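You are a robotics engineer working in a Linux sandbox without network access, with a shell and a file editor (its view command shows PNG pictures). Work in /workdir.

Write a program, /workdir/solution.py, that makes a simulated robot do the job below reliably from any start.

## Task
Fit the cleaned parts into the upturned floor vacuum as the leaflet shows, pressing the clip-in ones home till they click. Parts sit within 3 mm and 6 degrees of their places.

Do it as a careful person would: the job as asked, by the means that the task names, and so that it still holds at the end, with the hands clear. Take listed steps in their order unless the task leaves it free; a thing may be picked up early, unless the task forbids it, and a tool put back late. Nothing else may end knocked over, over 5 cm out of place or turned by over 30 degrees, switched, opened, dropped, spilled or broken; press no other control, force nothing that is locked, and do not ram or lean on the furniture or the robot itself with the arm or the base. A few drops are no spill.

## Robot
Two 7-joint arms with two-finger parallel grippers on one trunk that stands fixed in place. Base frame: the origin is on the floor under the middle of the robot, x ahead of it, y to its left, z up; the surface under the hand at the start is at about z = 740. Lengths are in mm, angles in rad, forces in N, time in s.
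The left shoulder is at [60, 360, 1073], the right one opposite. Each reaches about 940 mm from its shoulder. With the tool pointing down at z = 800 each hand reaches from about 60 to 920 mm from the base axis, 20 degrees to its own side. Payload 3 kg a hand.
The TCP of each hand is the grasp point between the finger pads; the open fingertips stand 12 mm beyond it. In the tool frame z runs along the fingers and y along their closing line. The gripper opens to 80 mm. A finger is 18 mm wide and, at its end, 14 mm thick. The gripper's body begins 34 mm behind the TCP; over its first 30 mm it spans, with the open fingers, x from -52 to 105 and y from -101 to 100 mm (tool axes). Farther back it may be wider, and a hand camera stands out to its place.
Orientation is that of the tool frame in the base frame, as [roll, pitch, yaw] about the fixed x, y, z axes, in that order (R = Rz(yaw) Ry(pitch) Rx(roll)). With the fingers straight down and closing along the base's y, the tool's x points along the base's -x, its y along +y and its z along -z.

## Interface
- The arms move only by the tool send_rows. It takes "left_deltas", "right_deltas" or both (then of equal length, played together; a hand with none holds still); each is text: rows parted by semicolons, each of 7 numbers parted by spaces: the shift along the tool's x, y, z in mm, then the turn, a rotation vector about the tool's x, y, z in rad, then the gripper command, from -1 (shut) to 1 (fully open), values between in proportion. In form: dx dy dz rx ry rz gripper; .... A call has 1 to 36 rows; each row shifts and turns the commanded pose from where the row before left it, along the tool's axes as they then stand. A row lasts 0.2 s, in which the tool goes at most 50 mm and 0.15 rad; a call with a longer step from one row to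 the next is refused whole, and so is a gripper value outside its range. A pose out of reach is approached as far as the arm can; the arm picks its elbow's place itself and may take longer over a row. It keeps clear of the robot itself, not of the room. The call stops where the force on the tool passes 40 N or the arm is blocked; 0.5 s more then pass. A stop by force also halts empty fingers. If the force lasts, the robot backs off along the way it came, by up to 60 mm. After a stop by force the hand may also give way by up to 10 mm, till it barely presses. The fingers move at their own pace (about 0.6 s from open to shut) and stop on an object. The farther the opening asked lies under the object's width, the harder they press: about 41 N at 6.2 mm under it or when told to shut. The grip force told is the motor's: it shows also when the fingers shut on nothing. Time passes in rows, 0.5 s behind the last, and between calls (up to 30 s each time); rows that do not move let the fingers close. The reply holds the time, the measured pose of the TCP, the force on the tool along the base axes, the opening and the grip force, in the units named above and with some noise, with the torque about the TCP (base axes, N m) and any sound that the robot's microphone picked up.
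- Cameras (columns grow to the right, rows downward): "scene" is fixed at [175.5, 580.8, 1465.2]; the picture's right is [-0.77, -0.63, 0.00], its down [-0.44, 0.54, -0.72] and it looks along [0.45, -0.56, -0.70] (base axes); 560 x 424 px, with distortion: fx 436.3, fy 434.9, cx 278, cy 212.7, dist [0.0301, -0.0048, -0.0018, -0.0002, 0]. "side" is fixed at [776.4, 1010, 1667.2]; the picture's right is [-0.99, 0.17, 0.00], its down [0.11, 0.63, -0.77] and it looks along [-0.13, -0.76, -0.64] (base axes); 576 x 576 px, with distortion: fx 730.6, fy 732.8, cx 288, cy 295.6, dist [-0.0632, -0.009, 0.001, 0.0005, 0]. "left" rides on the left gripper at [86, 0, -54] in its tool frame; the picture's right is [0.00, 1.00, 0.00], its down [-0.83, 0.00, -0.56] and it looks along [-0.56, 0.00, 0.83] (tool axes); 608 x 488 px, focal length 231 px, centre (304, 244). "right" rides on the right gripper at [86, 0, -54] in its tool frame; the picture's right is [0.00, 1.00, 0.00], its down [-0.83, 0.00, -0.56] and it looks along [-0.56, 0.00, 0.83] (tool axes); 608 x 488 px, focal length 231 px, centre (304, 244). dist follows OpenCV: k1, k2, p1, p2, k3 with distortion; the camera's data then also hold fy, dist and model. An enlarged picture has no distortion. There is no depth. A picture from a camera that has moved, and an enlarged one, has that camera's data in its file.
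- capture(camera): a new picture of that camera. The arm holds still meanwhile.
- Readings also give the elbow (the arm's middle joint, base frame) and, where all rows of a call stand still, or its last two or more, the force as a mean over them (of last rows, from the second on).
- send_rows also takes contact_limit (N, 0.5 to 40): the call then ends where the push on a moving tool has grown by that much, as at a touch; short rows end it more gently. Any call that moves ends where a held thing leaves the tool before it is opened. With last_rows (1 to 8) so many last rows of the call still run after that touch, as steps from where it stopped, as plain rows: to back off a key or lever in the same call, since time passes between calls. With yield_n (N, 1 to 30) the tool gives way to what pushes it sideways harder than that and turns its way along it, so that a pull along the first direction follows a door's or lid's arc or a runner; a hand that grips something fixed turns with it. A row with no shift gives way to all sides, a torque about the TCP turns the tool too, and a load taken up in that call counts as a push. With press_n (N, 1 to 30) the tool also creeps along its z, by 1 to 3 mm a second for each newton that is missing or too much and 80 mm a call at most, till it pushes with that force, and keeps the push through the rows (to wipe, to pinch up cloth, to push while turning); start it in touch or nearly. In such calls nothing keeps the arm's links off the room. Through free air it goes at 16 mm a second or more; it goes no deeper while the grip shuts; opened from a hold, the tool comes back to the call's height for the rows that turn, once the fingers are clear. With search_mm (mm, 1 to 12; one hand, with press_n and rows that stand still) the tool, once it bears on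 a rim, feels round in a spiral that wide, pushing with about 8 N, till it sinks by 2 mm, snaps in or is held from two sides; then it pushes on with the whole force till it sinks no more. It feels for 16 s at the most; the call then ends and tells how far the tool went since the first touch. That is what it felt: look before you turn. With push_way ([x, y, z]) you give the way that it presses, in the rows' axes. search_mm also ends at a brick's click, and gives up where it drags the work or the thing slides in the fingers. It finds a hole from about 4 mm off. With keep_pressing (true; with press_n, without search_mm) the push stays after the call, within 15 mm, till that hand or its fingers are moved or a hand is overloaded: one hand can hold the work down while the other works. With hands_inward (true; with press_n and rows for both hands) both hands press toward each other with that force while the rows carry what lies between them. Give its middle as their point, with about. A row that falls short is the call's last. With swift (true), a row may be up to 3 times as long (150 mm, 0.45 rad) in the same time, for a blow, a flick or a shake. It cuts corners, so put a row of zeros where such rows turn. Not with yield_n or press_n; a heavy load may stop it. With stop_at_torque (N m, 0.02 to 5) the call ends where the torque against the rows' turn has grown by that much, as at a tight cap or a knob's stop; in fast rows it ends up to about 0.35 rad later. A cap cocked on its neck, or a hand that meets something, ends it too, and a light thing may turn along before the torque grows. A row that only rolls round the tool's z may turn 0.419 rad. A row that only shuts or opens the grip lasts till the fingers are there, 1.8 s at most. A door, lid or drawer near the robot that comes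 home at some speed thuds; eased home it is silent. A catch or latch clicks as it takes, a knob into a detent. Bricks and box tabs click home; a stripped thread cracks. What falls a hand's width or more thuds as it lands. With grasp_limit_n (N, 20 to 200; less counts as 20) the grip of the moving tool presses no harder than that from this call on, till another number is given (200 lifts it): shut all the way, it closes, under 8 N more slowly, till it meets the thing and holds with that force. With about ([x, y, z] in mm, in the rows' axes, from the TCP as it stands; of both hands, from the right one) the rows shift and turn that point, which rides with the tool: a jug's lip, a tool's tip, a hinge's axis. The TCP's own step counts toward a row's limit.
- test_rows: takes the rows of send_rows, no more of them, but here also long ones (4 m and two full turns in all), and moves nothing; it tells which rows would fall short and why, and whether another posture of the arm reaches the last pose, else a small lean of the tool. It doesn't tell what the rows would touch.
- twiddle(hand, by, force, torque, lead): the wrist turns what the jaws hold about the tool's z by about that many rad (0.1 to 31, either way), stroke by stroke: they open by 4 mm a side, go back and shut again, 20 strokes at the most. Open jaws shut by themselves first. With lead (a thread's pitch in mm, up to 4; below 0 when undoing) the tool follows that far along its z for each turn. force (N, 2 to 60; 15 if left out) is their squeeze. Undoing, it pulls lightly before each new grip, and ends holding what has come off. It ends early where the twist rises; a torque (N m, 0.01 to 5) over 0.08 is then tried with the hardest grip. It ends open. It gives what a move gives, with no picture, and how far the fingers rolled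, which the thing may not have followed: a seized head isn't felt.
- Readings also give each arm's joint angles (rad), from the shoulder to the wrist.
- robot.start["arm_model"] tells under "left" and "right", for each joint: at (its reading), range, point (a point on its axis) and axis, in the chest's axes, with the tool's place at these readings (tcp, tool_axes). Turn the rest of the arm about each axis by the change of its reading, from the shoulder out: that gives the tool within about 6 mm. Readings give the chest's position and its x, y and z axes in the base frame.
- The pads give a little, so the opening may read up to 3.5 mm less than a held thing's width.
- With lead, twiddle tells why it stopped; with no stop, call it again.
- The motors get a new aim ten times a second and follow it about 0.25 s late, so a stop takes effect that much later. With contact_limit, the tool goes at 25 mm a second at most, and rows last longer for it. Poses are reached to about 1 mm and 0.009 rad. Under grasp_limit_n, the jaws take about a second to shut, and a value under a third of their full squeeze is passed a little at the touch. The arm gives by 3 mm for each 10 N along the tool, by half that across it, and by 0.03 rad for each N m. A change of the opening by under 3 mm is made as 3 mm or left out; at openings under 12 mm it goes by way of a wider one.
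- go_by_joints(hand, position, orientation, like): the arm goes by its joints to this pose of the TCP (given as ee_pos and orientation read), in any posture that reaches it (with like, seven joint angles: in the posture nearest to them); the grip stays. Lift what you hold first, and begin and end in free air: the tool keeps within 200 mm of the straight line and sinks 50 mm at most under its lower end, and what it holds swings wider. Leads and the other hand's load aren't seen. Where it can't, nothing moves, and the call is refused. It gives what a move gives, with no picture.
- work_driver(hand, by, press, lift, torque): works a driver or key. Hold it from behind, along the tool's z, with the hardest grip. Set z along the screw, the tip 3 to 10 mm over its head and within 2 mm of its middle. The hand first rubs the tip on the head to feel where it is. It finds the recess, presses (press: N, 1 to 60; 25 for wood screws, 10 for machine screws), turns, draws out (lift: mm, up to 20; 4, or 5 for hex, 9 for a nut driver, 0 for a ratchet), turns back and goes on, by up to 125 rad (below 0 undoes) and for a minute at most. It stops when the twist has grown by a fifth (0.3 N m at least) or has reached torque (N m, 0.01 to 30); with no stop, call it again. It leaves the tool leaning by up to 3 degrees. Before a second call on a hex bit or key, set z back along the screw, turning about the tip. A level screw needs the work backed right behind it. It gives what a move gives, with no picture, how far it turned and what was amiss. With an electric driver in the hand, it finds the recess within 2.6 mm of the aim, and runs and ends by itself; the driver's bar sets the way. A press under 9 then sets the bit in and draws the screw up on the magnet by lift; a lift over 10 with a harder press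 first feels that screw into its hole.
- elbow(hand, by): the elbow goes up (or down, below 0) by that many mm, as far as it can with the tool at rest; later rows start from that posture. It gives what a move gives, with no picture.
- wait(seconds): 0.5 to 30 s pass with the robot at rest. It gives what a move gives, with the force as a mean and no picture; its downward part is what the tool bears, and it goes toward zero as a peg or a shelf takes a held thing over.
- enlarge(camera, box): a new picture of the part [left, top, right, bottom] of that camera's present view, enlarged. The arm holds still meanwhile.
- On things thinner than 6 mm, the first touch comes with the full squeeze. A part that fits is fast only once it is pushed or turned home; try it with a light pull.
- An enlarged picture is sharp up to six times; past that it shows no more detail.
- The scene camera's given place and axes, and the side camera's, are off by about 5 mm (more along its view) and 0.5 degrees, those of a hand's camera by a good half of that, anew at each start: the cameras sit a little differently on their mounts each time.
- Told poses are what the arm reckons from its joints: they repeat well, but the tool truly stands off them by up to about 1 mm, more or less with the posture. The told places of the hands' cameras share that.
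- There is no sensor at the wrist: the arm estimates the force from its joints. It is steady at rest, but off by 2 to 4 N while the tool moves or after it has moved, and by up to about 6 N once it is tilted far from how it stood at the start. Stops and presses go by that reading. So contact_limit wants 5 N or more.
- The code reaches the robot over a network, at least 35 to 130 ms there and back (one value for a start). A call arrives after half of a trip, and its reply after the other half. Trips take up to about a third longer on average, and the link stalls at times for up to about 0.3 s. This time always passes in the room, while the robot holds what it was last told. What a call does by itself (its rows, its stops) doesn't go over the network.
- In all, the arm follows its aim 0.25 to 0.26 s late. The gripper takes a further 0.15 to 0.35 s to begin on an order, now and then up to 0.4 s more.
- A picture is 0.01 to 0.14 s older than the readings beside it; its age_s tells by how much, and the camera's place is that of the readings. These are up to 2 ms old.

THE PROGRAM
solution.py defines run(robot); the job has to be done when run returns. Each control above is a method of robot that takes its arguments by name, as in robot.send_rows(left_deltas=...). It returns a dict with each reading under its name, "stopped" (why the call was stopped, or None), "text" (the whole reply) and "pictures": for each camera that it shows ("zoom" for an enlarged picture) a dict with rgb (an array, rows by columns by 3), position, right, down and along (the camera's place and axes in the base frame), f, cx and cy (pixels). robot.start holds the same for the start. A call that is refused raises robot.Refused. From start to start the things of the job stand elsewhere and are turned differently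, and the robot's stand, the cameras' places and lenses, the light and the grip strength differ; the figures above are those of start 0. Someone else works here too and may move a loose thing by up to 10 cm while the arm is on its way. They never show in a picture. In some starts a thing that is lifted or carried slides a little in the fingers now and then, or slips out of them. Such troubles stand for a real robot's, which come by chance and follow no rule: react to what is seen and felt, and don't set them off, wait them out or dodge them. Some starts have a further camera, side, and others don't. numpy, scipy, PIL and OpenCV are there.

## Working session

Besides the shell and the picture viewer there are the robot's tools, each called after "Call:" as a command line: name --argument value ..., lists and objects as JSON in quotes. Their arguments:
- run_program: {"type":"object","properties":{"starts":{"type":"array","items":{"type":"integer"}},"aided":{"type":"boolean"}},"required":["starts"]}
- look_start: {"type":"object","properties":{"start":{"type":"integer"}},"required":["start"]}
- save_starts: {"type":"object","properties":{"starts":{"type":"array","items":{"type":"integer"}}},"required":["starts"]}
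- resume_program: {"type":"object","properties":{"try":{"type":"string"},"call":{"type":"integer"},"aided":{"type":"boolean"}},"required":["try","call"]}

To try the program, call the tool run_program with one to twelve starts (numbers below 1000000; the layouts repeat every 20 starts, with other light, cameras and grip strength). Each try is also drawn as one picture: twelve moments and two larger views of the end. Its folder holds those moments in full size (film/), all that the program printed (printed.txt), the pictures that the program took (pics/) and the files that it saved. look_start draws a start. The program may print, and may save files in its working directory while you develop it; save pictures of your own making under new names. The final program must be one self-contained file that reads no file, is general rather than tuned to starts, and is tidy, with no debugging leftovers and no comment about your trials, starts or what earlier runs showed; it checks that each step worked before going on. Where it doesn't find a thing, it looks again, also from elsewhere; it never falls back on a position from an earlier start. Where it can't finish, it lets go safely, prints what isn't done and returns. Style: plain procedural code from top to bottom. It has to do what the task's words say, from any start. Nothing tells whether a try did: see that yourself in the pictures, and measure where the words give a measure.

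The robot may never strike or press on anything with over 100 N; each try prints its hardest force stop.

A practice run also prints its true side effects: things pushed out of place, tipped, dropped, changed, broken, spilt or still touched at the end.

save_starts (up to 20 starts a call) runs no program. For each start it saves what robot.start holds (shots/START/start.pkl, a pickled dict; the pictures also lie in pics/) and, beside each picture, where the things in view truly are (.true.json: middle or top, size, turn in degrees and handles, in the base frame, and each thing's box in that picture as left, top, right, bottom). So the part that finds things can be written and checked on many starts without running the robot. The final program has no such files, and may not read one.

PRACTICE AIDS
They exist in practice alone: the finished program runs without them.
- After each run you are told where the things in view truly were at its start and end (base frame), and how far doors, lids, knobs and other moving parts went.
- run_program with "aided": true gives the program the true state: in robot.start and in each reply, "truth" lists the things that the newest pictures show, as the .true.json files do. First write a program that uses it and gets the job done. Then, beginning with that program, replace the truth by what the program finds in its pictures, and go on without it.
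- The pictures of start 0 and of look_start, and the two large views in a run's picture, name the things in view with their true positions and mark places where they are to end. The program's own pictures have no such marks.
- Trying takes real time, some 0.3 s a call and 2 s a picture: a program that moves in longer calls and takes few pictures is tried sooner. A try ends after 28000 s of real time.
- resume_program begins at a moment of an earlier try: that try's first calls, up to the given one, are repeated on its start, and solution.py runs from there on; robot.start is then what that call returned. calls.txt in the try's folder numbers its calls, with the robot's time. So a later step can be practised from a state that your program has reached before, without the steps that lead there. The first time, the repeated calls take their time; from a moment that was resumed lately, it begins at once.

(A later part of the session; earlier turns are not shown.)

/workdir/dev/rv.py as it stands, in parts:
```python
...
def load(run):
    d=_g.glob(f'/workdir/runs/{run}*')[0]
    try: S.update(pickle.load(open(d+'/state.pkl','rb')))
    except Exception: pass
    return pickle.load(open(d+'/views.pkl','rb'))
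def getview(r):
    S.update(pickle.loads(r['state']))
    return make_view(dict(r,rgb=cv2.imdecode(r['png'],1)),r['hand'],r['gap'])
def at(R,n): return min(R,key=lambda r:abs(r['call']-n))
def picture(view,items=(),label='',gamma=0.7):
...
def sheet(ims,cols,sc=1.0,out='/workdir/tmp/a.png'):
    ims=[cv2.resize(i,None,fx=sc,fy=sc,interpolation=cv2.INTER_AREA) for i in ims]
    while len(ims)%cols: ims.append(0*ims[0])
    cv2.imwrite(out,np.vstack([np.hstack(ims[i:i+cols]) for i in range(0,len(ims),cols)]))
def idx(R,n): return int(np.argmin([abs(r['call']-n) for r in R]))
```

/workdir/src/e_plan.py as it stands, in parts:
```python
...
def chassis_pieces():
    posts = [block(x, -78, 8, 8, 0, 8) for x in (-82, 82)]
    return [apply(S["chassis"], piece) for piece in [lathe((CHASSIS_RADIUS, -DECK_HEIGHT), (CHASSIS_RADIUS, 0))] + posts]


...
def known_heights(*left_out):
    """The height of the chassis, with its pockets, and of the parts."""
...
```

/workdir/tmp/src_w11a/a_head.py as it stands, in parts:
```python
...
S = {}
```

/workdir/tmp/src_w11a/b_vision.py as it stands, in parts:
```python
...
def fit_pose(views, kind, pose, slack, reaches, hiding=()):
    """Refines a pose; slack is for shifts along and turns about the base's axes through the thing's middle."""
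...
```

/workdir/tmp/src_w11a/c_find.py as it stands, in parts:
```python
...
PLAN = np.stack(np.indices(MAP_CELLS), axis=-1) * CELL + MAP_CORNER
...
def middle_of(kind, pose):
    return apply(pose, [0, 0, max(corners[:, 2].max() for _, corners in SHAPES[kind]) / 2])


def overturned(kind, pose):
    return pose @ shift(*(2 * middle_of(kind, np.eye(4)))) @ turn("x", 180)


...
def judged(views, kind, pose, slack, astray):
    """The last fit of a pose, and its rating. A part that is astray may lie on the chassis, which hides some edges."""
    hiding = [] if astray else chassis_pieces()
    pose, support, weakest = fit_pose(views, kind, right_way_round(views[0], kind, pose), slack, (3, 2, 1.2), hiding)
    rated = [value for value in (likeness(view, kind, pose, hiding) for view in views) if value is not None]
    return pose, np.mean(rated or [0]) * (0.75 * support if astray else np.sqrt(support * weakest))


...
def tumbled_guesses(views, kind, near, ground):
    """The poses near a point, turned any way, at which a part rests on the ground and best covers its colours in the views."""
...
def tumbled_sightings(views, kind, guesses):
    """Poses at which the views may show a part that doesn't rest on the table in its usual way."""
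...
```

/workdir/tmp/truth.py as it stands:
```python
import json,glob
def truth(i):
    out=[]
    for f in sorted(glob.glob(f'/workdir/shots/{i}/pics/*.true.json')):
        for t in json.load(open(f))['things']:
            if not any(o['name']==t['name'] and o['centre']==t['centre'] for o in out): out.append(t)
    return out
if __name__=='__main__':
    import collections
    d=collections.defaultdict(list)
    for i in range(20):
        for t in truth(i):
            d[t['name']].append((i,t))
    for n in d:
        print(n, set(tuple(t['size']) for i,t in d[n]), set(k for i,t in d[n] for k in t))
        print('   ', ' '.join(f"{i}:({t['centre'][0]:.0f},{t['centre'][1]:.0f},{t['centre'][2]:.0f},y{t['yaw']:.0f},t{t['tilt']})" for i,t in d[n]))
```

```bash
cd /workdir; for s in 201 204 205; do echo "## $s"; grep -E "FLIP|LOST|again|=====|ways|NO PLAN|pick failed|NOT HOME|survey|last look (guard|lid|cover)" runs/044_start$s/log.txt | cut -c1-200; done
```

```text
## 201
[70 t92] survey [522.5,167.1,798,0.1,0.1,-91.2] wheel:0.88@312,455 rubber roller:0.86@362,348 wheel:0.85@621,451 lid:0.81@463,-61 cover:0.80@543,-214 bristle roller:0.70@316,172 cup:0.67@372,-75 filte
[70 t92] CANNOT FLIP cover
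[70 t92] FLIPDONE cover at [543, -214, 747] tilt 0 TRUE [543, -215, 747] tilt 0
[70 t92] CANNOT FLIP guard
[70 t92] FLIPDONE guard at [479, 441, 746] tilt 0 TRUE [478, 440, 746] tilt 0
[70 t92] CANNOT FLIP lid
[70 t92] FLIPDONE lid at [463, -61, 746] tilt 0 TRUE [463, -62, 746] tilt 0
[74 t127] ===== battery right [0,0,23,0,0,0.0] [458.5,168.5,773.5] True 3.75  
[107 t168] ===== cover right [1.8,0,19.7,0,15,0.0] [458.8,168.3,794.9] True 1.56  
[111 t173] last look cover [0.3,-0.1,0] 0.04 0.97
[141 t208] ===== rubber roller right [-45,0,21.5,0,0,180.0] [546.6,166.4,770.9] True 3.8  
[183 t260] ===== bristle roller right [-69.5,0,32,0,0,0.0] [514.2,167.3,770.8] True 11.86  
[226 t318] ===== guard left [4.9,36,18.8,0,45,0.0] [530.5,166.9,795.2] True 12.62  
[233 t328] last look guard [0.4,-0.2,0.1] 0.05 0.6
[267 t368] ===== cup left [13.6,0,42,0,0,-90.0] [607.7,165.1,762.5] True 4.55  
[299 t412] ===== filter left [0,0,37,0,0,90.0] [606.9,129.6,765.1] True 3.85  
[332 t454] ===== lid left [-1.8,0,19.7,-23.5,0,178.5] [607.8,165.5,801.6] True 1.21  
[336 t461] last look lid [0.3,0.3,0] 0.21 0.99
## 204
[75 t132] survey [487.3,-58.6,798.8,0.1,0.1,-89.8] filter:0.85@358,-287 lid:0.82@458,-277 cover:0.81@542,-403 wheel:0.81@694,239 wheel:0.79@678,334 cup:0.71@338,-407 bristle roller:0.67@356,237 rubber
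[75 t132] CANNOT FLIP cover
[75 t132] FLIPDONE cover at [542, -403, 748] tilt 0 TRUE [543, -404, 747] tilt 0
[77 t132] FLIP guard 0.0 97.0
[86 t149] last look guard [-0.3,0.2,0.1] 0.05 0.65
[104 t181] LOST guard [546.1,289.6,825.1]
[124 t210] again guard 4 [(0.05, True), (0.04, True), (0.04, True)] at [405, 406, 783] tilt 94 TRUE [600, 96, 746] tilt 0
[143 t264] again guard 4 [(0.02, True), (0.02, True), (0.02, True)] at [391, 404, 769] tilt 90 TRUE [600, 96, 746] tilt 0
[143 t264] FLIPDONE guard None
[147 t278] FLIP lid 0.0 97.0
[154 t287] last look lid [0.1,-0.5,0] 0.39 0.92
[172 t320] LOST lid [464.6,-276.5,801.3]
[172 t320] FLIPDONE lid None
[214 t369] ways guard [(1, 0.46), (-1, 0.25)]
[237 t437] ways guard [(1, 0.65), (-1, 0.36)]
[237 t437] again guard 4 [(0.65, False), (0.09, False), (0.08, False)] at [598, 97, 747] tilt 0 TRUE [600, 96, 746] tilt 0
[237 t437] survey [487.3,-58.4,798.9,0,0,-89.8] wheel:0.79@694,239 cover:0.79@542,-406 cup:0.76@337,-407 filter:0.76@358,-287 wheel:0.76@679,334 bristle roller:0.68@356,237 lid:0.63@502,-309 rubber ro
[241 t461] ===== battery right [-1.8,0,24.9,-23.5,0,178.5] [423.3,-58.6,774.4] True 5.19  
[274 t504] ===== cover right [0,-3.5,20.7,23.5,23.5,-87.8] [423.8,-58.6,795.7] True 8.01  
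[281 t513] last look cover [0.3,-0.3,0.0] 0.01 0.99
[313 t551] ===== rubber roller right [45,0,21.5,0,0,0.0] [512,-58.4,771.8] True 3.79  
[356 t602] ===== bristle roller right [45,0,21.5,0,0,0.0] [479.5,-58.5,772.1] True 4.13  
[395 t650] ===== guard right [-28,0,23,0,0,-123.5] [587.1,156.5,740.9] False -6.45 DRAG 
[399 t662] ways guard [(1, 0.76), (-1, 0.42)]
[399 t662] last look guard [0.5,0,0.0] 0.01 0.76
[410 t681] ===== guard left [0,-36,16,0,0,180.0] [495.6,-58.1,795.8] True 1.1  
[414 t689] ways guard [(1, 0.64), (-1, 0.28)]
[414 t689] last look guard [0.5,-0.3,0.0] 0.06 0.64
[447 t727] ===== cup left [13.6,1.8,43.9,-11.8,-11.8,-89.4] [572.5,-58.3,763.4] True 5.61  
[479 t771] ===== filter left [0,0,37,0,0,-90.0] [572.6,-94,765.8] True 3.59  
[516 t824] ===== lid right [-5.6,0,-4.8,0,-127,0.0] [489.9,222.2,794.1] False 92.98  TIP
[523 t834] last look lid [0.1,-1,0.0] 0.03 1.0
[542 t866] LOST lid [486.7,226.9,798.1]
[562 t898] again lid 4 [(0.73, False), (0.59, True), (0.59, True)] at [504, 204, 747] tilt 0 TRUE [506, 203, 746] tilt 0
[566 t908] ===== lid right [-1.8,0,19.7,-23.5,0,178.5] [572.3,-58.5,802.5] True 1.65  
[571 t919] last look lid [0.3,0.1,0.0] 0.05 1.0
## 205
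[72 t94] survey [425.3,107,798.1,-0.1,0.1,-168.1] wheel:0.87@678,165 wheel:0.83@758,396 cover:0.80@614,-267 cup:0.79@369,-160 lid:0.76@524,-128 battery:0.75@650,49 rubber roller:0.70@479,368 bristle r
[72 t94] CANNOT FLIP cover
[72 t94] FLIPDONE cover at [614, -267, 747] tilt 0 TRUE [615, -268, 747] tilt 0
[74 t94] FLIP guard 0.0 97.0
[82 t134] last look guard [0,0,0.1] 0.02 0.62
[96 t155] LOST guard [640.9,329.1,908.2]
[111 t176] ways guard [(1, 0.74), (-1, 0.39)]
[111 t176] again guard 4 [(0.74, False), (0.11, False), (0.07, True)] at [612, 271, 746] tilt 0 TRUE [612, 270, 746] tilt 0
[113 t176] FLIP guard 0.0 97.0
[122 t198] ways guard [(1, 0.62), (-1, 0.32)]
[122 t198] last look guard [0.1,0.1,0.0] 0.04 0.62
[141 t231] LOST guard [620.3,320.1,823.8]
[156 t254] ways guard [(1, 0.17), (-1, 0.13)]
[156 t254] again guard 4 [(0.17, False), (0.04, True), (0.04, True)] at [635, 252, 746] tilt 0 TRUE [634, 252, 761] tilt 158
[171 t284] ways guard [(1, 0.18), (-1, 0.12)]
[171 t284] again guard 4 [(0.18, False), (0.12, True), (0.11, True)] at [634, 252, 746] tilt 0 TRUE [634, 252, 761] tilt 158
[171 t284] FLIPDONE guard None
[176 t309] FLIP lid 0.0 110.0
[183 t320] last look lid [0,0.2,0.0] 0.18 0.95
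[202 t351] LOST lid [522.5,-124,798.4]
[202 t351] FLIPDONE lid None
[248 t434] ways guard [(1, 0.17), (-1, 0.13)]
[263 t457] again guard 4 [(0.02, True), (0.02, True), (0.02, True)] at [619, 200, 720] tilt 78 TRUE [634, 252, 761] tilt 158
[278 t485] ways guard [(1, 0.16), (-1, 0.12)]
[278 t485] again guard 4 [(0.16, False), (0.14, True), (0.08, True)] at [635, 252, 746] tilt 0 TRUE [634, 252, 761] tilt 158
[295 t522] ways guard [(1, 0.18), (-1, 0.12)]
[295 t522] again guard 4 [(0.18, False), (0.11, True), (0.1, True)] at [634, 252, 746] tilt 0 TRUE [634, 252, 761] tilt 158
[295 t522] survey [425.3,107,798,0,0,-168.1] lid:0.86@550,-136 battery:0.84@650,49 cover:0.78@614,-267 wheel:0.78@759,396 cup:0.75@369,-159 rubber roller:0.70@479,368 bristle roller:0.68@409,401 filte
[300 t544] ===== battery right [0,0,23,0,0,180.0] [412.1,169.6,773.5] True 3.4  
[334 t588] ===== cover right [-1.8,0,19.7,-23.5,0,178.5] [412.3,169.3,795.1] True 1.35  
[339 t600] last look cover [0.4,0.3,0.0] 0.04 0.98
[374 t647] ===== rubber roller left [46.8,0,23.4,0,15,0.0] [430.3,83.1,771.0] True 6.11  
[416 t699] ===== bristle roller left [-46.8,0,23.4,-23.5,0,178.5] [424,115,771.1] True 6.2  
[453 t748] NO PLAN guard
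[497 t816] ways guard [(1, 0.16), (-1, 0.13)]
[512 t837] again guard 4 [(0.03, True), (0.02, True), (0.01, True)] at [632, 189, 757] tilt 75 TRUE [634, 252, 761] tilt 158
[527 t864] ways guard [(1, 0.17), (-1, 0.13)]
[527 t864] again guard 4 [(0.17, False), (0.1, True), (0.08, True)] at [635, 252, 746] tilt 0 TRUE [634, 252, 761] tilt 158
[544 t899] again guard 4 [(0.15, False), (0.1, True), (0.05, True)] at [634, 252, 746] tilt 0 TRUE [634, 252, 761] tilt 158
[544 t899] survey [425.5,107,798,0,0,-168.1] wheel:0.81@758,396 lid:0.78@550,-136 cup:0.76@369,-160 wheel:0.73@679,164 filter:0.62@522,-322 brush:0.60@675,-123 caster:0.58@782,-192 brush:0.52@705,-236
[544 t899] NO PLAN guard
[587 t985] ways guard [(1, 0.17), (-1, 0.13)]
[603 t1007] again guard 4 [(0.04, True), (0.02, True), (0.01, True)] at [622, 194, 752] tilt 72 TRUE [634, 252, 761] tilt 158
[618 t1033] ways guard [(1, 0.17), (-1, 0.12)]
[618 t1033] again guard 4 [(0.17, False), (0.1, True), (0.09, True)] at [635, 252, 746] tilt 0 TRUE [634, 252, 761] tilt 158
[635 t1066] ways guard [(1, 0.17), (-1, 0.13)]
[635 t1066] again guard 4 [(0.17, False), (0.14, True), (0.13, True)] at [634, 252, 746] tilt 0 TRUE [634, 252, 761] tilt 158
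[635 t1066] survey [425.5,107.1,798,0,0,-168.1] lid:0.88@550,-136 wheel:0.83@758,396 cup:0.76@369,-160 wheel:0.68@679,164 filter:0.64@522,-322 caster:0.61@783,-192 brush:0.53@675,-123 brush:0.42@705,-
[635 t1066] NO PLAN guard
[679 t1149] ways guard [(1, 0.17), (-1, 0.13)]
[695 t1172] again guard 4 [(0.02, True), (0.02, True), (0.02, True)] at [625, 190, 766] tilt 75 TRUE [634, 252, 761] tilt 158
[710 t1199] ways guard [(1, 0.18), (-1, 0.13)]
[710 t1199] again guard 4 [(0.18, False), (0.12, True), (0.08, True)] at [635, 252, 746] tilt 0 TRUE [634, 252, 761] tilt 158
[726 t1231] ways guard [(1, 0.16), (-1, 0.12)]
[726 t1231] again guard 4 [(0.4, True), (0.16, False), (0.11, True)] at [634, 253, 758] tilt 18 TRUE [634, 252, 761] tilt 158
[726 t1231] survey [425.3,107.3,798,0,0,-168.1] lid:0.80@551,-136 wheel:0.80@758,396 cup:0.74@369,-160 filter:0.62@522,-323 wheel:0.60@679,164 brush:0.47@675,-122 caster:0.39@784,-194 brush:0.35@705,-
[728 t1231] ===== guard left [1.8,-36,17.9,23.5,0,178.5] [427,99.5,795.0] True 5.75  
[733 t1257] ways guard [(1, 0.32), (-1, 0.24)]
[733 t1257] last look guard [2.1,-1.3,0] 0.13 0.32
[766 t1328] NOT HOME guard
[781 t1349] again guard 4 [(0.46, True), (0.46, True), (0.46, True)] at [434, 100, 804] tilt 0 TRUE [436, 99, 805] tilt 180
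[785 t1363] ===== guard right [0,36,16,0,0,180.0] [427.6,99.4,795.2] True 0.67  
[790 t1374] ways guard [(1, 0.51), (-1, 0.66)]
[790 t1374] last look guard [0.4,0.3,12.1] 180.0 0.66
[795 t1390] ===== guard left [60.8,-36,-9.5,0,128,0] [599.1,332.5,817.9] False 94.36  TIP
[803 t1404] ways guard [(-1, 0.5), (1, 0.3)]
[803 t1404] last look guard [-0.2,-0.1,0.1] 0.1 0.5
[810 t1413] pick failed 8.8
[827 t1439] again guard 4 [(0.46, True), (0.46, True), (0.45, True)] at [435, 100, 804] tilt 0 TRUE [436, 99, 805] tilt 180
[832 t1457] ===== guard right [0,-36,16,0,0,0.0] [427.6,99.4,795.2] True 0.64  
[837 t1468] ways guard [(1, 0.52), (-1, 0.66)]
[837 t1468] last look guard [0.3,0.4,12.1] 180.0 0.66
[842 t1484] ===== guard left [-60.8,-36,-9.5,161.8,0,-78.9] [599.1,332.5,817.8] False 94.26  TIP
[849 t1498] ways guard [(-1, 0.5), (1, 0.31)]
[849 t1498] last look guard [0,-0.2,0.1] 0.08 0.5
[856 t1506] pick failed 8.8
[873 t1532] again guard 4 [(0.46, True), (0.46, True), (0.46, True)] at [435, 100, 805] tilt 0 TRUE [436, 100, 805] tilt 180
[878 t1549] ===== guard right [0,-36,16,0,0,180.0] [427.6,99.4,795.2] True 0.66  
[883 t1558] ways guard [(1, 0.46), (-1, 0.67)]
[883 t1558] last look guard [0.3,0.2,12.1] 180.0 0.67
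[887 t1572] ===== guard left [-60.8,-36,-9.5,161.8,0,-78.9] [599.1,332.5,817.8] False 98.28  TIP
[895 t1587] ways guard [(-1, 0.5), (1, 0.31)]
[895 t1587] last look guard [-0.1,-0.2,0.1] 0.05 0.5
[902 t1595] pick failed 8.5
[920 t1622] again guard 4 [(0.46, True), (0.46, True), (0.46, True)] at [435, 100, 804] tilt 0 TRUE [436, 100, 805] tilt 180
[925 t1640] ===== guard right [0,36,16,0,0,0.0] [427.6,99.4,795.2] True 0.67  
[930 t1650] ways guard [(1, 0.51), (-1, 0.67)]
[930 t1650] last look guard [0.5,0.2,12.1] 180.0 0.67
[932 t1650] ===== guard right [-60.8,-36,-9.5,161.8,0,-78.9] [521.1,378.5,817.8] False 98.92  TIP
[943 t1664] ways guard [(-1, 0.49), (1, 0.29)]
[943 t1664] last look guard [-0.9,0.2,0.1] 0.02 0.49
[950 t1672] pick failed 8.8
[971 t1708] again guard 4 [(0.46, True), (0.46, True), (0.46, True)] at [435, 101, 805] tilt 0 TRUE [436, 100, 805] tilt 180
[973 t1708] ===== guard left [1.8,-36,17.9,23.5,0,178.5] [427.6,99.4,795.2] True 1.11  
[977 t1726] ways guard [(1, 0.45), (-1, 0.6)]
[977 t1726] last look guard [0.6,0.1,12.0] 180.0 0.6
[979 t1726] ===== guard left [60.8,-36,-9.5,0,128,0] [599.1,332.5,817.9] False 98.42  TIP
[986 t1738] ways guard [(-1, 0.51), (1, 0.31)]
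[986 t1738] last look guard [0.2,-0.1,0.0] 0.0 0.51
[993 t1746] pick failed 8.6
[1010 t1772] again guard 4 [(0.46, True), (0.46, True), (0.46, True)] at [435, 101, 805] tilt 0 TRUE [436, 100, 805] tilt 180
[1012 t1772] ===== guard left [-1.8,36,17.9,0,-15,0.0] [427.6,99.4,795.2] True 1.07  
[1016 t1791] ways guard [(1, 0.46), (-1, 0.6)]
[1016 t1791] last look guard [0.5,0,12.1] 180.0 0.6
[1018 t1791] ===== guard left [-60.9,-36,-9.4,0,-127,0.0] [599.8,343.3,817.8] False 98.88  TIP
[1025 t1810] ways guard [(-1, 0.62), (1, 0.54)]
[1025 t1810] last look guard [-0.2,0.1,0.0] 0.04 0.62
[1042 t1838] LOST guard [597.7,338.2,820.1]
[1058 t1862] ways guard [(1, 0.51), (-1, 0.64)]
[1058 t1862] again guard 4 [(0.64, False), (0.15, False), (0.1, False)] at [515, 319, 746] tilt 180 TRUE [516, 318, 746] tilt 180
```

```bash
cd /workdir; cat dev/rv.py; sed -n '/\[803 /,/\[812 /p' runs/044_start205/log.txt | cut -c1-250; grep -n '"guard":' -A4 src/a_head.py; grep -n '"cover":' -A2 src/a_head.py
```

```text
# helpers to replay recorded views:  exec(open('/workdir/dev/rv.py').read())
import glob as _g, pickle, sys
for _f in sorted(_g.glob('/workdir/src/*.py')): exec(open(_f).read())
exec(open('/workdir/dev/hooks.py').read())
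sys.path.insert(0,'/workdir/tmp')
from truth import truth
S['now']={'time_s':0}; S['last']={}; S['leaflet']=np.zeros(MAP_CELLS,bool); S['longer']=dict.fromkeys(HANDS,0.); S['offset']=dict.fromkeys(HANDS,np.eye(4))
def load(run):
    d=_g.glob(f'/workdir/runs/{run}*')[0]
    try: S.update(pickle.load(open(d+'/state.pkl','rb')))
    except Exception: pass
    return pickle.load(open(d+'/views.pkl','rb'))
def getview(r):
    S.update(pickle.loads(r['state']))
    return make_view(dict(r,rgb=cv2.imdecode(r['png'],1)),r['hand'],r['gap'])
def at(R,n): return min(R,key=lambda r:abs(r['call']-n))
def picture(view,items=(),label='',gamma=0.7):
    im=np.ascontiguousarray((255*(view['rgb']/255)**gamma).astype(np.uint8)[...,::-1])
    for kind,pose,col in items:
        pts=(chassis_outline(view,pose) if kind=='chassis' else part_outline(view,kind,pose))[0]
        if len(pts):
            for u in project(view,apply(pose,pts)):
                if abs(u).max()<3000: cv2.circle(im,(int(u[0]*8),int(u[1]*8)),8,col,-1,cv2.LINE_AA,3)
    cv2.putText(im,str(label),(4,18),0,0.6,(0,255,255),2)
    return im
def sheet(ims,cols,sc=1.0,out='/workdir/tmp/a.png'):
    ims=[cv2.resize(i,None,fx=sc,fy=sc,interpolation=cv2.INTER_AREA) for i in ims]
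    while len(ims)%cols: ims.append(0*ims[0])
    cv2.imwrite(out,np.vstack([np.hstack(ims[i:i+cols]) for i in range(0,len(ims),cols)]))
def idx(R,n): return int(np.argmin([abs(r['call']-n) for r in R]))
[803 t1404] ways guard [(-1, 0.5), (1, 0.3)]
[803 t1404] last look guard [-0.2,-0.1,0.1] 0.1 0.5
[810 t1413] gripped guard 8.8 [0.6,0,0,-0.5,0.1,0.1] pushed [-0.1,0.0] 0.0
[810 t1413] pick failed 8.8
[827 t1439] near guard [434.7,100,780.1]
[827 t1439] again guard 4 [(0.46, True), (0.46, True), (0.45, True)] at [435, 100, 804] tilt 0 TRUE [436, 99, 805] tilt 180
[830 t1457]     {'hand': 'left', 'by': 200}  {'left hand out of reach, approached as far as the arm can': 'row 1'} p [250.5,699.4,1130.6] F [-1.1,0.3,-1.0] gap 15.9
[830 t1457] ELBOW 174.24 [-121.1,393.1,1343.1] [8.2,286.8,1386.9] [-0.499, 1.367] [-0.024, 1.229] [0.5,-0.1,-0.2]
[832 t1457] ===== guard right [0,-36,16,0,0,0.0] [427.6,99.4,795.2] True 0.64  
[837 t1468] ways guard [(1, 0.52), (-1, 0.66)]
[837 t1468] last look guard [0.3,0.4,12.1] 180.0 0.66
[842 t1484] ===== guard left [-60.8,-36,-9.5,161.8,0,-78.9] [599.1,332.5,817.8] False 94.26  TIP
[849 t1498] ways guard [(-1, 0.5), (1, 0.31)]
[849 t1498] last look guard [0,-0.2,0.1] 0.08 0.5
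[856 t1506] gripped guard 8.8 [0.2,0.2,0.3,0.1,0,-0.1] pushed [0,0] 0.0
[856 t1506] pick failed 8.8
[873 t1532] near guard [434.8,100.1,780.1]
[873 t1532] again guard 4 [(0.46, True), (0.46, True), (0.46, True)] at [435, 100, 805] tilt 0 TRUE [436, 100, 805] tilt 180
[876 t1549]     {'hand': 'left', 'by': 200}  {'left hand out of reach, approached as far as the arm can': 'row 1'} p [252.4,699.1,1131.8] F [1.5,-0.9,-0.9] gap 15.9
[876 t1549] ELBOW 190.15 [-130.1,410.2,1334.1] [-45,326.2,1379.9] [-0.55, 1.407] [-0.218, 1.264] [0.7,-0.8,0.8]
[878 t1549] ===== guard right [0,-36,16,0,0,180.0] [427.6,99.4,795.2] True 0.66  
[882 t1558]     {'hand': 'right', 'by': 200}  {'right hand out of reach, approached as far as the arm can': 'row 1'} p [468.4,106.1,936.4] F [-0.9,-1.2,-0.8] gap 20.0
[882 t1558] ELBOW -73.5 [241.9,-264,1327.0] [227.2,-251.1,1332.1] [-0.358, 0.89] [-0.257, 0.871] [0.3,0.5,0.4]
[883 t1558] ways guard [(1, 0.46), (-1, 0.67)]
[883 t1558] last look guard [0.3,0.2,12.1] 180.0 0.67
[887 t1572] ===== guard left [-60.8,-36,-9.5,161.8,0,-78.9] [599.1,332.5,817.8] False 98.28  TIP
[891 t1579]     {'hand': 'left', 'by': 200}  {'left hand out of reach, approached as far as the arm can': 'row 1'} p [340.4,504.4,1000.9] F [0.9,-0.1,0.1] gap 19.9
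[891 t1579] ELBOW 117.32 [-126,376.8,1340.9] [-98.9,332.1,1357.0] [-0.143, 0.806] [0.101, 0.803] [0,-0.1,-0.1]
[895 t1587] ways guard [(-1, 0.5), (1, 0.31)]
[895 t1587] last look guard [-0.1,-0.2,0.1] 0.05 0.5
[902 t1595] gripped guard 8.5 [-0.1,-0.1,-0.7,-0.4,-0.1,-0.2] pushed [0,0.0] 0.0
[902 t1595] pick failed 8.5
[909 t1608]     {'hand': 'left', 'by': 200}  {'left hand out of reach, approached as far as the arm can': 'row 1'} p [458.2,83.8,889.9] F [-0.8,-0.5,-0.8] gap 15.5
[909 t1608] ELBOW -83.98 [167.9,183,1325.0] [175.9,193,1328.0] [0.288, 1.312] [0.243, 1.304] [0.5,0.3,-0.3]
[920 t1622] near guard [435.2,100.3,780.1]
[920 t1622] again guard 4 [(0.46, True), (0.46, True), (0.46, True)] at [435, 100, 804] tilt 0 TRUE [436, 100, 805] tilt 180
[923 t1640]     {'hand': 'left', 'by': 200}  {'left hand out of reach, approached as far as the arm can': 'row 1'} p [250.3,698.8,1130.7] F [-0.5,-0.6,1.7] gap 15.5
[923 t1640] ELBOW 208.06 [-143.2,422.9,1321.0] [-4.1,295,1387.1] [-0.597, 1.438] [-0.068, 1.237] [0.8,-0.2,0]
[925 t1640] ===== guard right [0,36,16,0,0,0.0] [427.6,99.4,795.2] True 0.67  
[930 t1650] ways guard [(1, 0.51), (-1, 0.67)]
[930 t1650] last look guard [0.5,0.2,12.1] 180.0 0.67
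[932 t1650] ===== guard right [-60.8,-36,-9.5,161.8,0,-78.9] [521.1,378.5,817.8] False 98.92  TIP
[934 t1659]    test_rows: right hand would fall short: row 4, 5 (row 4: the arm is stretched; short by 10.0 mm and 0.07 rad; no clear posture reaches the last pose from here; it does with the tool turned by [0.314, 0.07, -0.419] rad about the base ax
[935 t1659]    test_rows: right hand would fall short: row 4, 5 (row 4: the arm is stretched; short by 14.0 mm and 0.035 rad; no clear posture reaches the last pose from here; it does with the tool turned by [0.314, 0.07, -0.419] rad about the base a
[936 t1659]    test_rows: right hand would fall short: row 3, 4, 5 (row 3: the arm is stretched; short by 14.0 mm and 0.105 rad; no clear posture reaches the last pose from here; it does with the tool turned by [0.314, 0.07, -0.419] rad about the bas
[937 t1659]    test_rows: right hand would fall short: row 4, 5 (row 4: the arm is stretched; short by 15.0 mm and 0.017 rad; no clear posture reaches the last pose from here; it does with the tool turned by [0.314, 0.07, -0.419] rad about the base a
[943 t1664] ways guard [(-1, 0.49), (1, 0.29)]
[943 t1664] last look guard [-0.9,0.2,0.1] 0.02 0.49
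[950 t1672] gripped guard 8.8 [-0.1,-0.1,0.4,0.1,0.1,-0.4] pushed [0,0.0] 0.0
[950 t1672] pick failed 8.8
[967 t1704]     {'hand': 'left', 'by': 200}  {'left hand out of reach, approached as far as the arm can': 'row 1'} p [366.4,147.4,952.1] F [1.1,-1,0.8] gap 15.5
[967 t1704] ELBOW -102.63 [-27,295,1380.9] [11.9,353,1395.9] [0.517, 0.698] [0.176, 0.628] [0.1,-0.1,-0.2]
[971 t1708] near guard [434.4,100.7,780.1]
[971 t1708] again guard 4 [(0.46, True), (0.46, True), (0.46, True)] at [435, 101, 805] tilt 0 TRUE [436, 100, 805] tilt 180
[973 t1708] ===== guard left [1.8,-36,17.9,23.5,0,178.5] [427.6,99.4,795.2] True 1.11  
[977 t1726] ways guard [(1, 0.45), (-1, 0.6)]
[977 t1726] last look guard [0.6,0.1,12.0] 180.0 0.6
[979 t1726] ===== guard left [60.8,-36,-9.5,0,128,0] [599.1,332.5,817.9] False 98.42  TIP
[986 t1738] ways guard [(-1, 0.51), (1, 0.31)]
[986 t1738] last look guard [0.2,-0.1,0.0] 0.0 0.51
[993 t1746] gripped guard 8.6 [0,0.1,-0.5,0.2,0,-0.3] pushed [0,0.0] 0.0
[993 t1746] pick failed 8.6
[1010 t1772] near guard [435.2,100.8,780.1]
[1010 t1772] again guard 4 [(0.46, True), (0.46, True), (0.46, True)] at [435, 101, 805] tilt 0 TRUE [436, 100, 805] tilt 180
[1012 t1772] ===== guard left [-1.8,36,17.9,0,-15,0.0] [427.6,99.4,795.2] True 1.07  
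[1016 t1791] ways guard [(1, 0.46), (-1, 0.6)]
[1016 t1791] last look guard [0.5,0,12.1] 180.0 0.6
[1018 t1791] ===== guard left [-60.9,-36,-9.4,0,-127,0.0] [599.8,343.3,817.8] False 98.88  TIP
[1025 t1810] ways guard [(-1, 0.62), (1, 0.54)]
[1025 t1810] last look guard [-0.2,0.1,0.0] 0.04 0.62
[1032 t1818] gripped guard 8.8 [-0.8,-0.2,0.1,-0.3,0,-0.2] pushed [0,-0.2] 0.92
[1039 t1831] held guard still [-0.1,0,0,0] 0.95 slid [-0.1,0,0,0] 0.94  gap 8.8
[1040 t1836] laid guard [-0.1,0.3,0.3]
[1042 t1838] LOST guard [597.7,338.2,820.1]
[1047 t1848]     {'hand': 'left', 'by': 200}  {'left hand out of reach, approached as far as the arm can': 'row 1'} p [625.5,335.7,942.0] F [-0.7,-1.1,0.7] gap 15.9
[1047 t1848] ELBOW -86.58 [286,264,1289.1] [286,317.9,1304.0] [0.337, 1.567] [0.124, 1.524] [0.3,0.1,0]
[1058 t1862] near guard [597.7,338.2,780.1]
[1058 t1862] ways guard [(1, 0.51), (-1, 0.64)]
[1058 t1862] again guard 4 [(0.64, False), (0.15, False), (0.1, False)] at [515, 319, 746] tilt 180 TRUE [516, 318, 746] tilt 180
[1061 t1880]     {'hand': 'left', 'by': 200}  {'left hand out of reach, approached as far as the arm can': 'row 1'} p [250,698.1,1131.8] F [0.5,-0.6,-0.9] gap 15.9
[1061 t1880] ELBOW 138.9 [-95.9,365.9,1360.0] [-28.1,310,1383.1] [-0.398, 1.325] [-0.15, 1.251] [0.7,0,-0.1]
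[1061 t1880] real seconds 1808.87
89:    "guard": [("orange", block(0, y, 166, 10, 0, 12, 1.5)) for y in (-36, 36)]
90-    + [("orange", block(x, 0, 18, 66, 4.5, 12, 1.5)) for x in (-74, 74)]
91-    + [("orange", block(x, 0, 2.2, 66, 9, 11.2, 0.6)) for x in (-28, 28)],
92-    "cup": [("teal", block(0, 0, 118, 50, 0, 44, 0.8))],
93-    "filter": [("white", block(0, 0, 39, 42, 0, 35, 2))],
86:    "cover": [("black", block(0, 0, 86, 50, 0, 4, 1)), ("black", block(0, 0, 36, 12, 2, 14, 2))],
87-    "rubber roller": roller_shape("green", ("green", block(0, 0, 126, 20, 4, 24, 1))),
88-    "bristle roller": roller_shape("red"),
```

```bash
cd /workdir; cat > tmp/b3.py <<'E'
exec(open('/workdir/dev/rv.py').read())
import re,os
note=lambda *a:None
out={'cover':[],'guard':[]}
for d in sorted(_g.glob('/workdir/runs/03[0-9]_*')+_g.glob('/workdir/runs/042*')):
    if not os.path.exists(d+'/log.txt') or not os.path.exists(d+'/views.pkl'): continue
    L=re.findall(r'\[(\d+) t\d+\] last look (cover|guard) .* ([\d.]+)$',open(d+'/log.txt').read(),re.M)
    if not L: continue
    R=load(d.split('/')[-1])
    for n,kind,sure in L:
        if float(sure)<.25: continue
        r=at(R,int(n)); v=getview(r); t=next((t for t in S['things'] if t['kind']==kind),None)
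        if not t or 'astray' in t: continue
        s=[]
        for p in (t['pose'],overturned(kind,t['pose'])):
            p=fit_pose([v],kind,p,[6,6,.01,.01,.01,8],(7,5,3),chassis_pieces())[0]; s.append(judged([v],kind,p,[3,3,.1,.01,.01,3],False)[1])
        out[kind].append(round(float(s[1]/s[0]),2))
for k,v in out.items(): print(k,len(v),sorted(v)[::-1][:12])
E
OMP_NUM_THREADS=1 python3 tmp/b3.py; grep -n "def fit_outline" -A42 src/b_vision.py; grep -n "def traced_outline" -A25 src/b_vision.py
```

```text
cover 30 [0.32, 0.26, 0.25, 0.25, 0.24, 0.24, 0.24, 0.24, 0.24, 0.24, 0.24, 0.24]
guard 35 [0.89, 0.71, 0.69, 0.69, 0.69, 0.69, 0.65, 0.6, 0.53, 0.53, 0.52, 0.52]
215:def fit_outline(views, outline, place, slack, reaches, hiding=()):
216-    """Finds the numbers q for which a thing's outline best lies on the edges in the views.
217-
218-    place(q, view) gives the thing's pose and the camera's; slack says how far each number may stray from 0.
219-    Returns q, the share of the outline that has found an edge, and that share in the direction of q where it is least."""
220-    slack = np.r_[slack, 0.3]  # the last number lets the outline grow or shrink a little
221-    q = np.zeros(len(slack))
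222-    masks = [open_pixels(view, hiding) for view in views]
223-    for reach in reaches:
224-        marks = []
225-        for view, mask in zip(views, masks):
226-            pose, camera = place(q[:-1], view)
227-            points, normals, colours = outline(view, pose)
228-            if len(points) < 12:
229-                continue
230-            pixels = project(view, apply(pose, points), camera)
231-            seen = sample(mask, pixels[None])[0] > 0
232-            if seen.sum() < 12:
233-                continue
234-            scale = pixels_per_mm(view, apply(pose, points[seen]).mean(axis=0))
235-            offsets, clear = find_edges(view, pixels[seen], normals[seen], colours[seen],
236-                                        max(2.0, reach * scale), max(1.5, 0.6 * scale))
237-            marks.append((view, points[seen], normals[seen], pixels[seen] + offsets[:, None] * normals[seen], scale, clear))
238-        if not marks:
239-            return q[:-1], 0.0, 0.0
240-
241-        def misses(numbers):
242-            rows = []
243-            for view, points, normals, edge, scale, _ in marks:
244-                pose, camera = place(numbers[:-1], view)
245-                rows.append(np.sum((project(view, apply(pose, points), camera) - edge) * normals, axis=1) / scale)
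246-            return np.concatenate(rows) + numbers[-1]
247-
248-        clear = np.concatenate([mark[5] for mark in marks])
249-        grain = np.concatenate([np.full(len(mark[5]), 1 / mark[4]) for mark in marks])
250-        spread = np.maximum(reach / 4, 0.35 * grain)
251-        for _ in range(4):
252-            miss = misses(q)
253-            jacobian = np.stack([(misses(q + 0.01 * unit) - miss) / 0.01 for unit in np.eye(len(q))], axis=1)
254-            weight = clear / (1 + (miss / spread) ** 2) / (spread + 0.3) ** 2 / 4
255-            normal = jacobian.T @ (weight[:, None] * jacobian) + np.diag(slack ** -2)
256-            q = q - np.linalg.solve(normal, jacobian.T @ (weight * miss) + q / slack ** 2)
257-    found = (abs(misses(q)) < 0.5 + 0.6 * grain) & (clear > 0.15)
204:def traced_outline(view, kind, pose):
205-    """A held part's outline just as this view shows it, in the tool's frame, for later views to be compared with."""
206-    points, normals, colours = part_outline(view, kind, pose)
207-    points, camera = apply(pose, points), camera_of(view)
208-    pixels, scale = project(view, points), pixels_per_mm(view, points.mean(axis=0))
209-    offsets, clear = find_edges(view, pixels, normals, colours, max(2.0, 1.5 * scale), max(1.5, 0.6 * scale))
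210-    points += (offsets * apply(inverse(camera), points)[:, 2] / view["f"])[:, None] * (normals @ camera[:3, :2].T)
211-    keep = (clear > 0.2) & (sample(view["open"], pixels[None])[0] > 0)
212-    return apply(inverse(view["tool"]), points[keep]), normals[keep], colours[keep]
213-
214-
215-def fit_outline(views, outline, place, slack, reaches, hiding=()):
216-    """Finds the numbers q for which a thing's outline best lies on the edges in the views.
217-
218-    place(q, view) gives the thing's pose and the camera's; slack says how far each number may stray from 0.
219-    Returns q, the share of the outline that has found an edge, and that share in the direction of q where it is least."""
220-    slack = np.r_[slack, 0.3]  # the last number lets the outline grow or shrink a little
221-    q = np.zeros(len(slack))
222-    masks = [open_pixels(view, hiding) for view in views]
223-    for reach in reaches:
224-        marks = []
225-        for view, mask in zip(views, masks):
226-            pose, camera = place(q[:-1], view)
227-            points, normals, colours = outline(view, pose)
228-            if len(points) < 12:
229-                continue
```

```bash
cd /workdir; cat > tmp/b4.py <<'E'
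exec(open('/workdir/dev/rv.py').read())
R=load('044_start205')
for n in (156,171,278,295,527,544):
    i=idx(R,n); views=[getview(r) for r in R[i-3:i+1]]
    S['last']={'guard':0}; near=np.array([634,252,780.])
    ground = known_heights() + 200 * np.float32((S["clutter"] > 90) | S["leaflet"] | (PLAN[..., 0] < S["front"]))
    G=tumbled_guesses(views,'guard',near,ground)
    f=lambda T:[(round(float(t['sure']),2),int(np.degrees(np.arccos(t['pose'][2,2]))),*middle_of('guard',t['pose']).round().astype(int).tolist()) for t in sorted(T,key=lambda t:-t['sure'])[:2]]
    print(n,f(tumbled_sightings(views,'guard',G)),f(tumbled_sightings(views,'guard',[overturned('guard',g) for g in G[:3]])))
sheet([picture(v,[('guard',G[0],(0,255,0))]) for v in views],2,0.8)
E
OMP_NUM_THREADS=1 python3 tmp/b4.py
```

```text
156 [(0.07, 96, 622, 292, 711), (0.04, 84, 610, 277, 741)] [(0.09, 83, 622, 292, 711), (0.03, 95, 610, 275, 733)]
171 [(0.13, 84, 609, 270, 715), (0.08, 96, 620, 290, 711)] [(0.09, 83, 620, 290, 711), (0.04, 85, 603, 271, 728)]
278 [(0.14, 82, 608, 269, 711), (0.06, 94, 618, 287, 713)] [(0.11, 97, 608, 269, 711), (0.08, 83, 618, 287, 711)]
295 [(0.09, 91, 595, 260, 710), (0.07, 94, 608, 270, 713)] [(0.14, 83, 608, 269, 712), (0.11, 88, 596, 260, 710)]
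527 [(0.14, 82, 608, 269, 711), (0.06, 93, 600, 259, 714)] [(0.11, 97, 608, 269, 711), (0.09, 84, 601, 258, 714)]
544 [(0.1, 92, 602, 272, 710), (0.08, 96, 614, 279, 712)] [(0.13, 87, 602, 272, 710), (0.07, 92, 612, 288, 711)]
```

View /workdir/tmp/a.png

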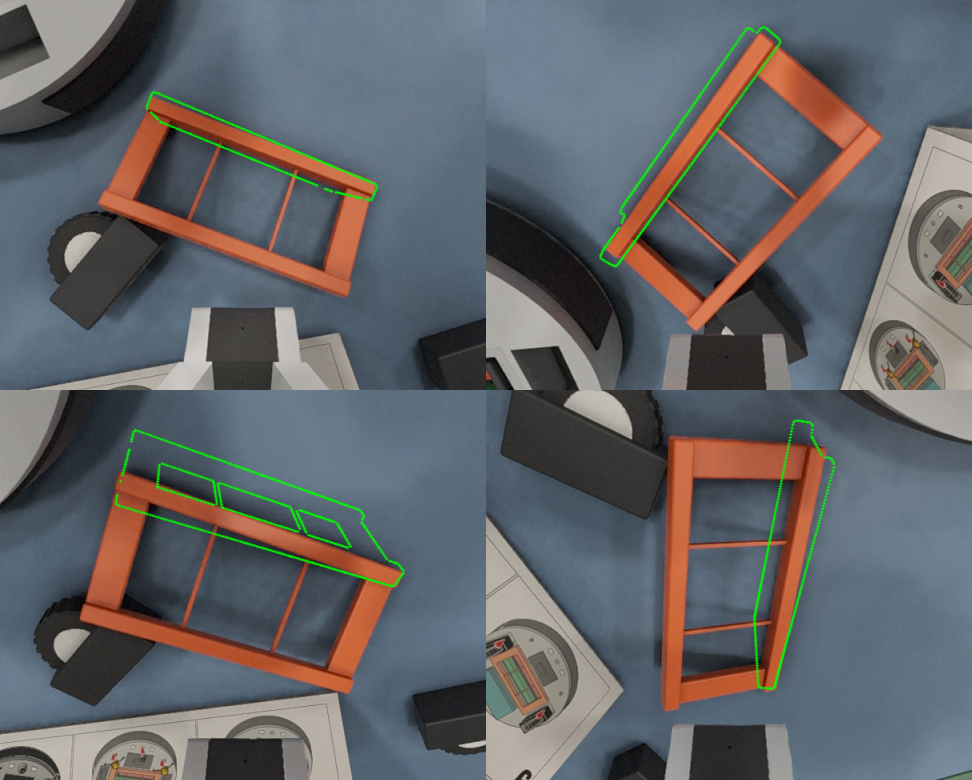

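```bash
cd /workdir; ls -t dev | head -30; grep -l "best_sighting\|tumbled_guesses" dev/*.py tmp/*.py | grep -v final_
```

```text
flip.py
x216.py
mc.py
hooks.py
rv.py
lidb.py
ud.py
x199.py
bb2.py
bb.py
x193.py
drop2.py
bench.py
bench2.py
mkref.py
mkbench.py
dd.sh
x173.py
x175b.py
x175.py
drop.py
sim.py
jc.py
s.sh
x4.py
x3.py
x2.py
ed.py
simv.py
lg.py
dev/bench.py
dev/bench2.py
tmp/b4.py
tmp/fa.py
tmp/pre_wrap.py
tmp/so.py
tmp/t17.py
tmp/t20.py
```

```bash
cd /workdir; cat dev/bench.py; echo ------; cat dev/bench2.py; echo -----; cat dev/mkbench.py | head -30; ls -la tmp/*.pkl | grep -v scene
```

```text
# bench.py pattern...   runs best_sighting on saved cases
exec(open('/workdir/dev/rv.py').read())
import os,time,multiprocessing as mp
note=lambda *a:None
def case(f):
    C=pickle.load(open(f,'rb')); S.update(C['base']); C['views']=[getview(r) for r in C['rs']]; return C
def right(C,pose):
    u=C['truth']
    if not u: return False
    mid=apply(pose,MID[C['kind']]) if C['kind']!='brush' else middle_of('brush',pose)
    tilt=np.degrees(np.arccos(np.clip(pose[2,2],-1,1)))
    return np.linalg.norm(mid-u['centre'])<(13 if C['kind']=='brush' else 6) and (abs(tilt-u['tilt'])<12 or 'roller' in C['kind'])
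def one(f):
    C=case(f); t=time.time(); best_sighting(C['views'],C['kind'],C['near'])
    good=max([t['sure'] for t in S['found'] if right(C,t['pose'])],default=-1); bad=max([t['sure'] for t in S['found'] if not right(C,t['pose'])],default=0)
    return os.path.basename(f)[:-4],C['truth'] and C['truth']['tilt'],good,bad,time.time()-t
if __name__=='__main__' and 'CASEONLY' not in globals():
    F=sorted(sum((_g.glob(f'/workdir/tmp/bench/{p}*.pkl') for p in sys.argv[1:]),[])); ok=0; out=[]; last=None
    with mp.Pool(2) as P:
        for n,tilt,good,bad,t in P.imap(one,F):
            fine=(good>max(bad,0.19)) if tilt is not None else bad<0.19; ok+=fine
            a=n.split('_')
            if a[:2]!=last: last=a[:2]; print('\n'+'_'.join(last)+':',end=' ')
            print(f"{a[3]}_{a[4]}({tilt}) {good:.2f}/{bad:.2f}{'' if fine else ' X'};".replace('-1.00','-').replace('0.','.'),end=' ',flush=True)
    print('\nok',ok,'of',len(F),'last t',round(t))
------
CASEONLY=1
exec(open('/workdir/dev/bench.py').read())
def diag(f):
    C=case(f); k=C['kind']; ref=same_way_up(k,C['ref']); mid=middle_of(k,np.eye(4))
    t0=time.time(); G=tumbled_guesses(C['views'],k,C['near'],known_heights() + 200 * np.float32((S['clutter'] > 90) | (PLAN[..., 0] < S['front']))); score,turns,places=S.pop('search')
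    s=score(turns,places); sr=score(ref[None,:3,:3],middle_of(k,ref)[None])[0]
    def dist(R,t): return np.linalg.norm(t-middle_of(k,ref)),np.degrees(np.arccos(np.clip(R[:,2]@ref[:3,2],-1,1)))
    D=np.array([dist(R,t) for R,t in zip(turns,places)]); j=np.argmin(D[:,0]+D[:,1]/3); b=np.argmax(s)
    parts=round(time.time()-t0)
    return f"{os.path.basename(f)[5:-4].replace('_034','')} ref {sr:.3f} {parts} top {s[b]:.3f} {D[b].round()} nearest {s[j]:.3f} {D[j].round()} rank {int((s>s[j]).sum())}"
F=sorted(sum((_g.glob(f'/workdir/tmp/bench/{p}*.pkl') for p in sys.argv[1:]),[]))
with mp.Pool(2) as P:
    for r in P.imap(diag,F): print(r)
-----
# collects the find_again events of aided runs into tmp/bench/*.pkl
exec(open('/workdir/dev/rv.py').read())
import re,os,ast
os.makedirs('/workdir/tmp/bench',exist_ok=True)
for d in sorted(sum((_g.glob('/workdir/runs/'+p) for p in sys.argv[1:]),[])):
    name=os.path.basename(d); R=load(name); L=open(d+'/log.txt').read().splitlines(); seen=[]
    base={k:S[k] for k in ('mat','clutter','front','back','shoulder','lens')}
    near=None
    for l in L:
        m=re.match(r'\[(\d+) t\d+\] (near|LOST) ([a-z ]+) (\[.*\])',l)
        if m: near=np.array(ast.literal_eval(m[4]))
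        m=re.match(r'\[(\d+) t\d+\] again ([a-z ]+) (\d) ',l)
        if not m: continue
        c,kind,n=int(m[1]),m[2],int(m[3]); rs=[r for r in R if r['call']<=c][-n:]
        st=pickle.loads(rs[-1]['state']); S.update(st)
        T={tuple(u['centre']):u for r in rs for u in (r['truth'] or []) if NAMES.get(u['name'])==kind}.values()
        tw=[middle_of(kind,pose_of(t)) for t in st['things'] if t['kind']==kind]
        T=[u for u in T if all(np.linalg.norm(np.array(u['centre'])-w)>16 for w in tw)]
        u=min(T,key=lambda u:np.linalg.norm(np.array(u['centre'][:2])-near[:2]),default=None)
        if u and np.linalg.norm(np.array(u['centre'][:2])-near[:2])>175: u=None
        key=(kind,tuple(np.round(u['centre'])) if u else None,len(st['things']))
        if key in seen: continue
        seen.append(key)
        tag='none' if not u else 'deck' if u['centre'][2]>780 else 'table'
        pickle.dump(dict(kind=kind,rs=rs,near=near,truth=u,base=base),open(f"/workdir/tmp/bench/{tag}_{kind.replace(' ','')}_{name[:3]}_{name[9:]}_{c}.pkl",'wb'))
-rw-r--r-- 1 agent agent 60316203 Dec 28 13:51 tmp/bb.pkl
-rw-r--r-- 1 agent agent  1115793 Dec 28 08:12 tmp/bend.pkl
-rw-r--r-- 1 agent agent    97447 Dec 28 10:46 tmp/feat.pkl
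```

```bash
cd /workdir; python3 dev/mkbench.py '044_start20[345]'; ls tmp/bench | sed 's/_[0-9]*_[0-9]*_[0-9]*.pkl//' | sort | uniq -c | tr '\n' ' '; export OMP_NUM_THREADS=1; time python3 dev/bench.py '' > tmp/bench_before.txt; cat tmp/bench_before.txt
```

```text
     10 deck_brush       6 deck_caster       2 deck_guard      10 deck_wheel       3 none_caster       2 none_guard       2 none_wheel      10 table_brush       4 table_caster       1 table_cover       5 table_guard       1 table_lid       1 table_rubberroller      18 table_wheel 
deck_brush: 180_1407(0) .41/.01; 180_1477(0) .46/.00; 181_1186(142) .48/.19; 181_1523(142) -/.30 X; 184_1192(0) .44/.00; 185_1507(0) .41/.31; 185_1587(3) .25/.18; 187_1191(171) .47/.24; 187_1227(180) .41/.23; 189_1312(0) .45/.01; 
deck_caster: 180_1322(126) -/.09 X; 181_1024(61) .44/.27; 184_1025(90) .36/.23; 185_1383(73) .31/.20; 187_972(90) .35/.31; 189_1187(61) .37/.22; 
deck_guard: 205_781(180) -/.46 X; 205_873(180) -/.46 X; 
deck_wheel: 180_530(36) .30/.15; 181_526(88) .39/.13; 181_560(90) .39/.12; 183_477(21) .27/.25; 184_531(0) .24/.07; 184_912(61) .22/.11; 185_937(44) .20/.07; 187_537(0) .33/.12; 187_574(54) .37/.08; 187_864(64) .27/.06; 
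none_caster: 183_1075(None) -/.04; 185_1301(None) -/.09; 189_941(None) -/.18; 
none_guard: 204_124(None) -/.02; 205_263(None) -/.03; 
none_wheel: 185_656(None) -/.43 X; 189_465(None) -/.16; 
table_brush: 181_1385(180) .74/.35; 183_1183(67) .37/.17; 183_1223(180) .75/.31; 183_1279(0) .75/.00; 183_1353(0) .51/.07; 184_1270(0) .75/.00; 187_1124(180) .67/.29; 187_1271(0) .71/.00; 189_1385(180) .80/.00; 189_1441(0) .80/.00; 
table_caster: 180_1237(90) .49/.40; 189_1044(90) .81/.48; 189_1097(90) .77/.17; 189_1140(90) .70/.26; 
table_cover: 185_141(0) .93/.32; 
table_guard: 203_113(0) .69/.11; 204_237(0) .65/.17; 205_1058(180) -/.51 X; 205_111(0) .74/.21; 205_156(158) -/.17 X; 
table_lid: 204_562(0) .73/.24; 
table_rubberroller: 185_215(0) .66/.02; 
table_wheel: 180_1034(136) -/.15 X; 180_1075(0) .62/.25; 180_1114(90) .63/.32; 180_430(0) .63/.39; 180_466(0) .52/.32; 180_659(90) .82/.18; 180_692(90) .89/.17; 180_782(90) .69/.13; 180_847(90) .87/.81; 181_443(90) .78/.16; 184_441(90) .85/.13; 185_1154(90) .89/.30; 185_500(90) .86/.36; 185_590(90) .62/.23; 185_852(90) .73/.38; 189_589(90) .83/.16; 189_748(90) .75/.26; 189_831(90) .75/.35; 
ok 67 of 75 last t 8
real	5m36.708s
user	10m16.766s
sys	0m32.542s
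```

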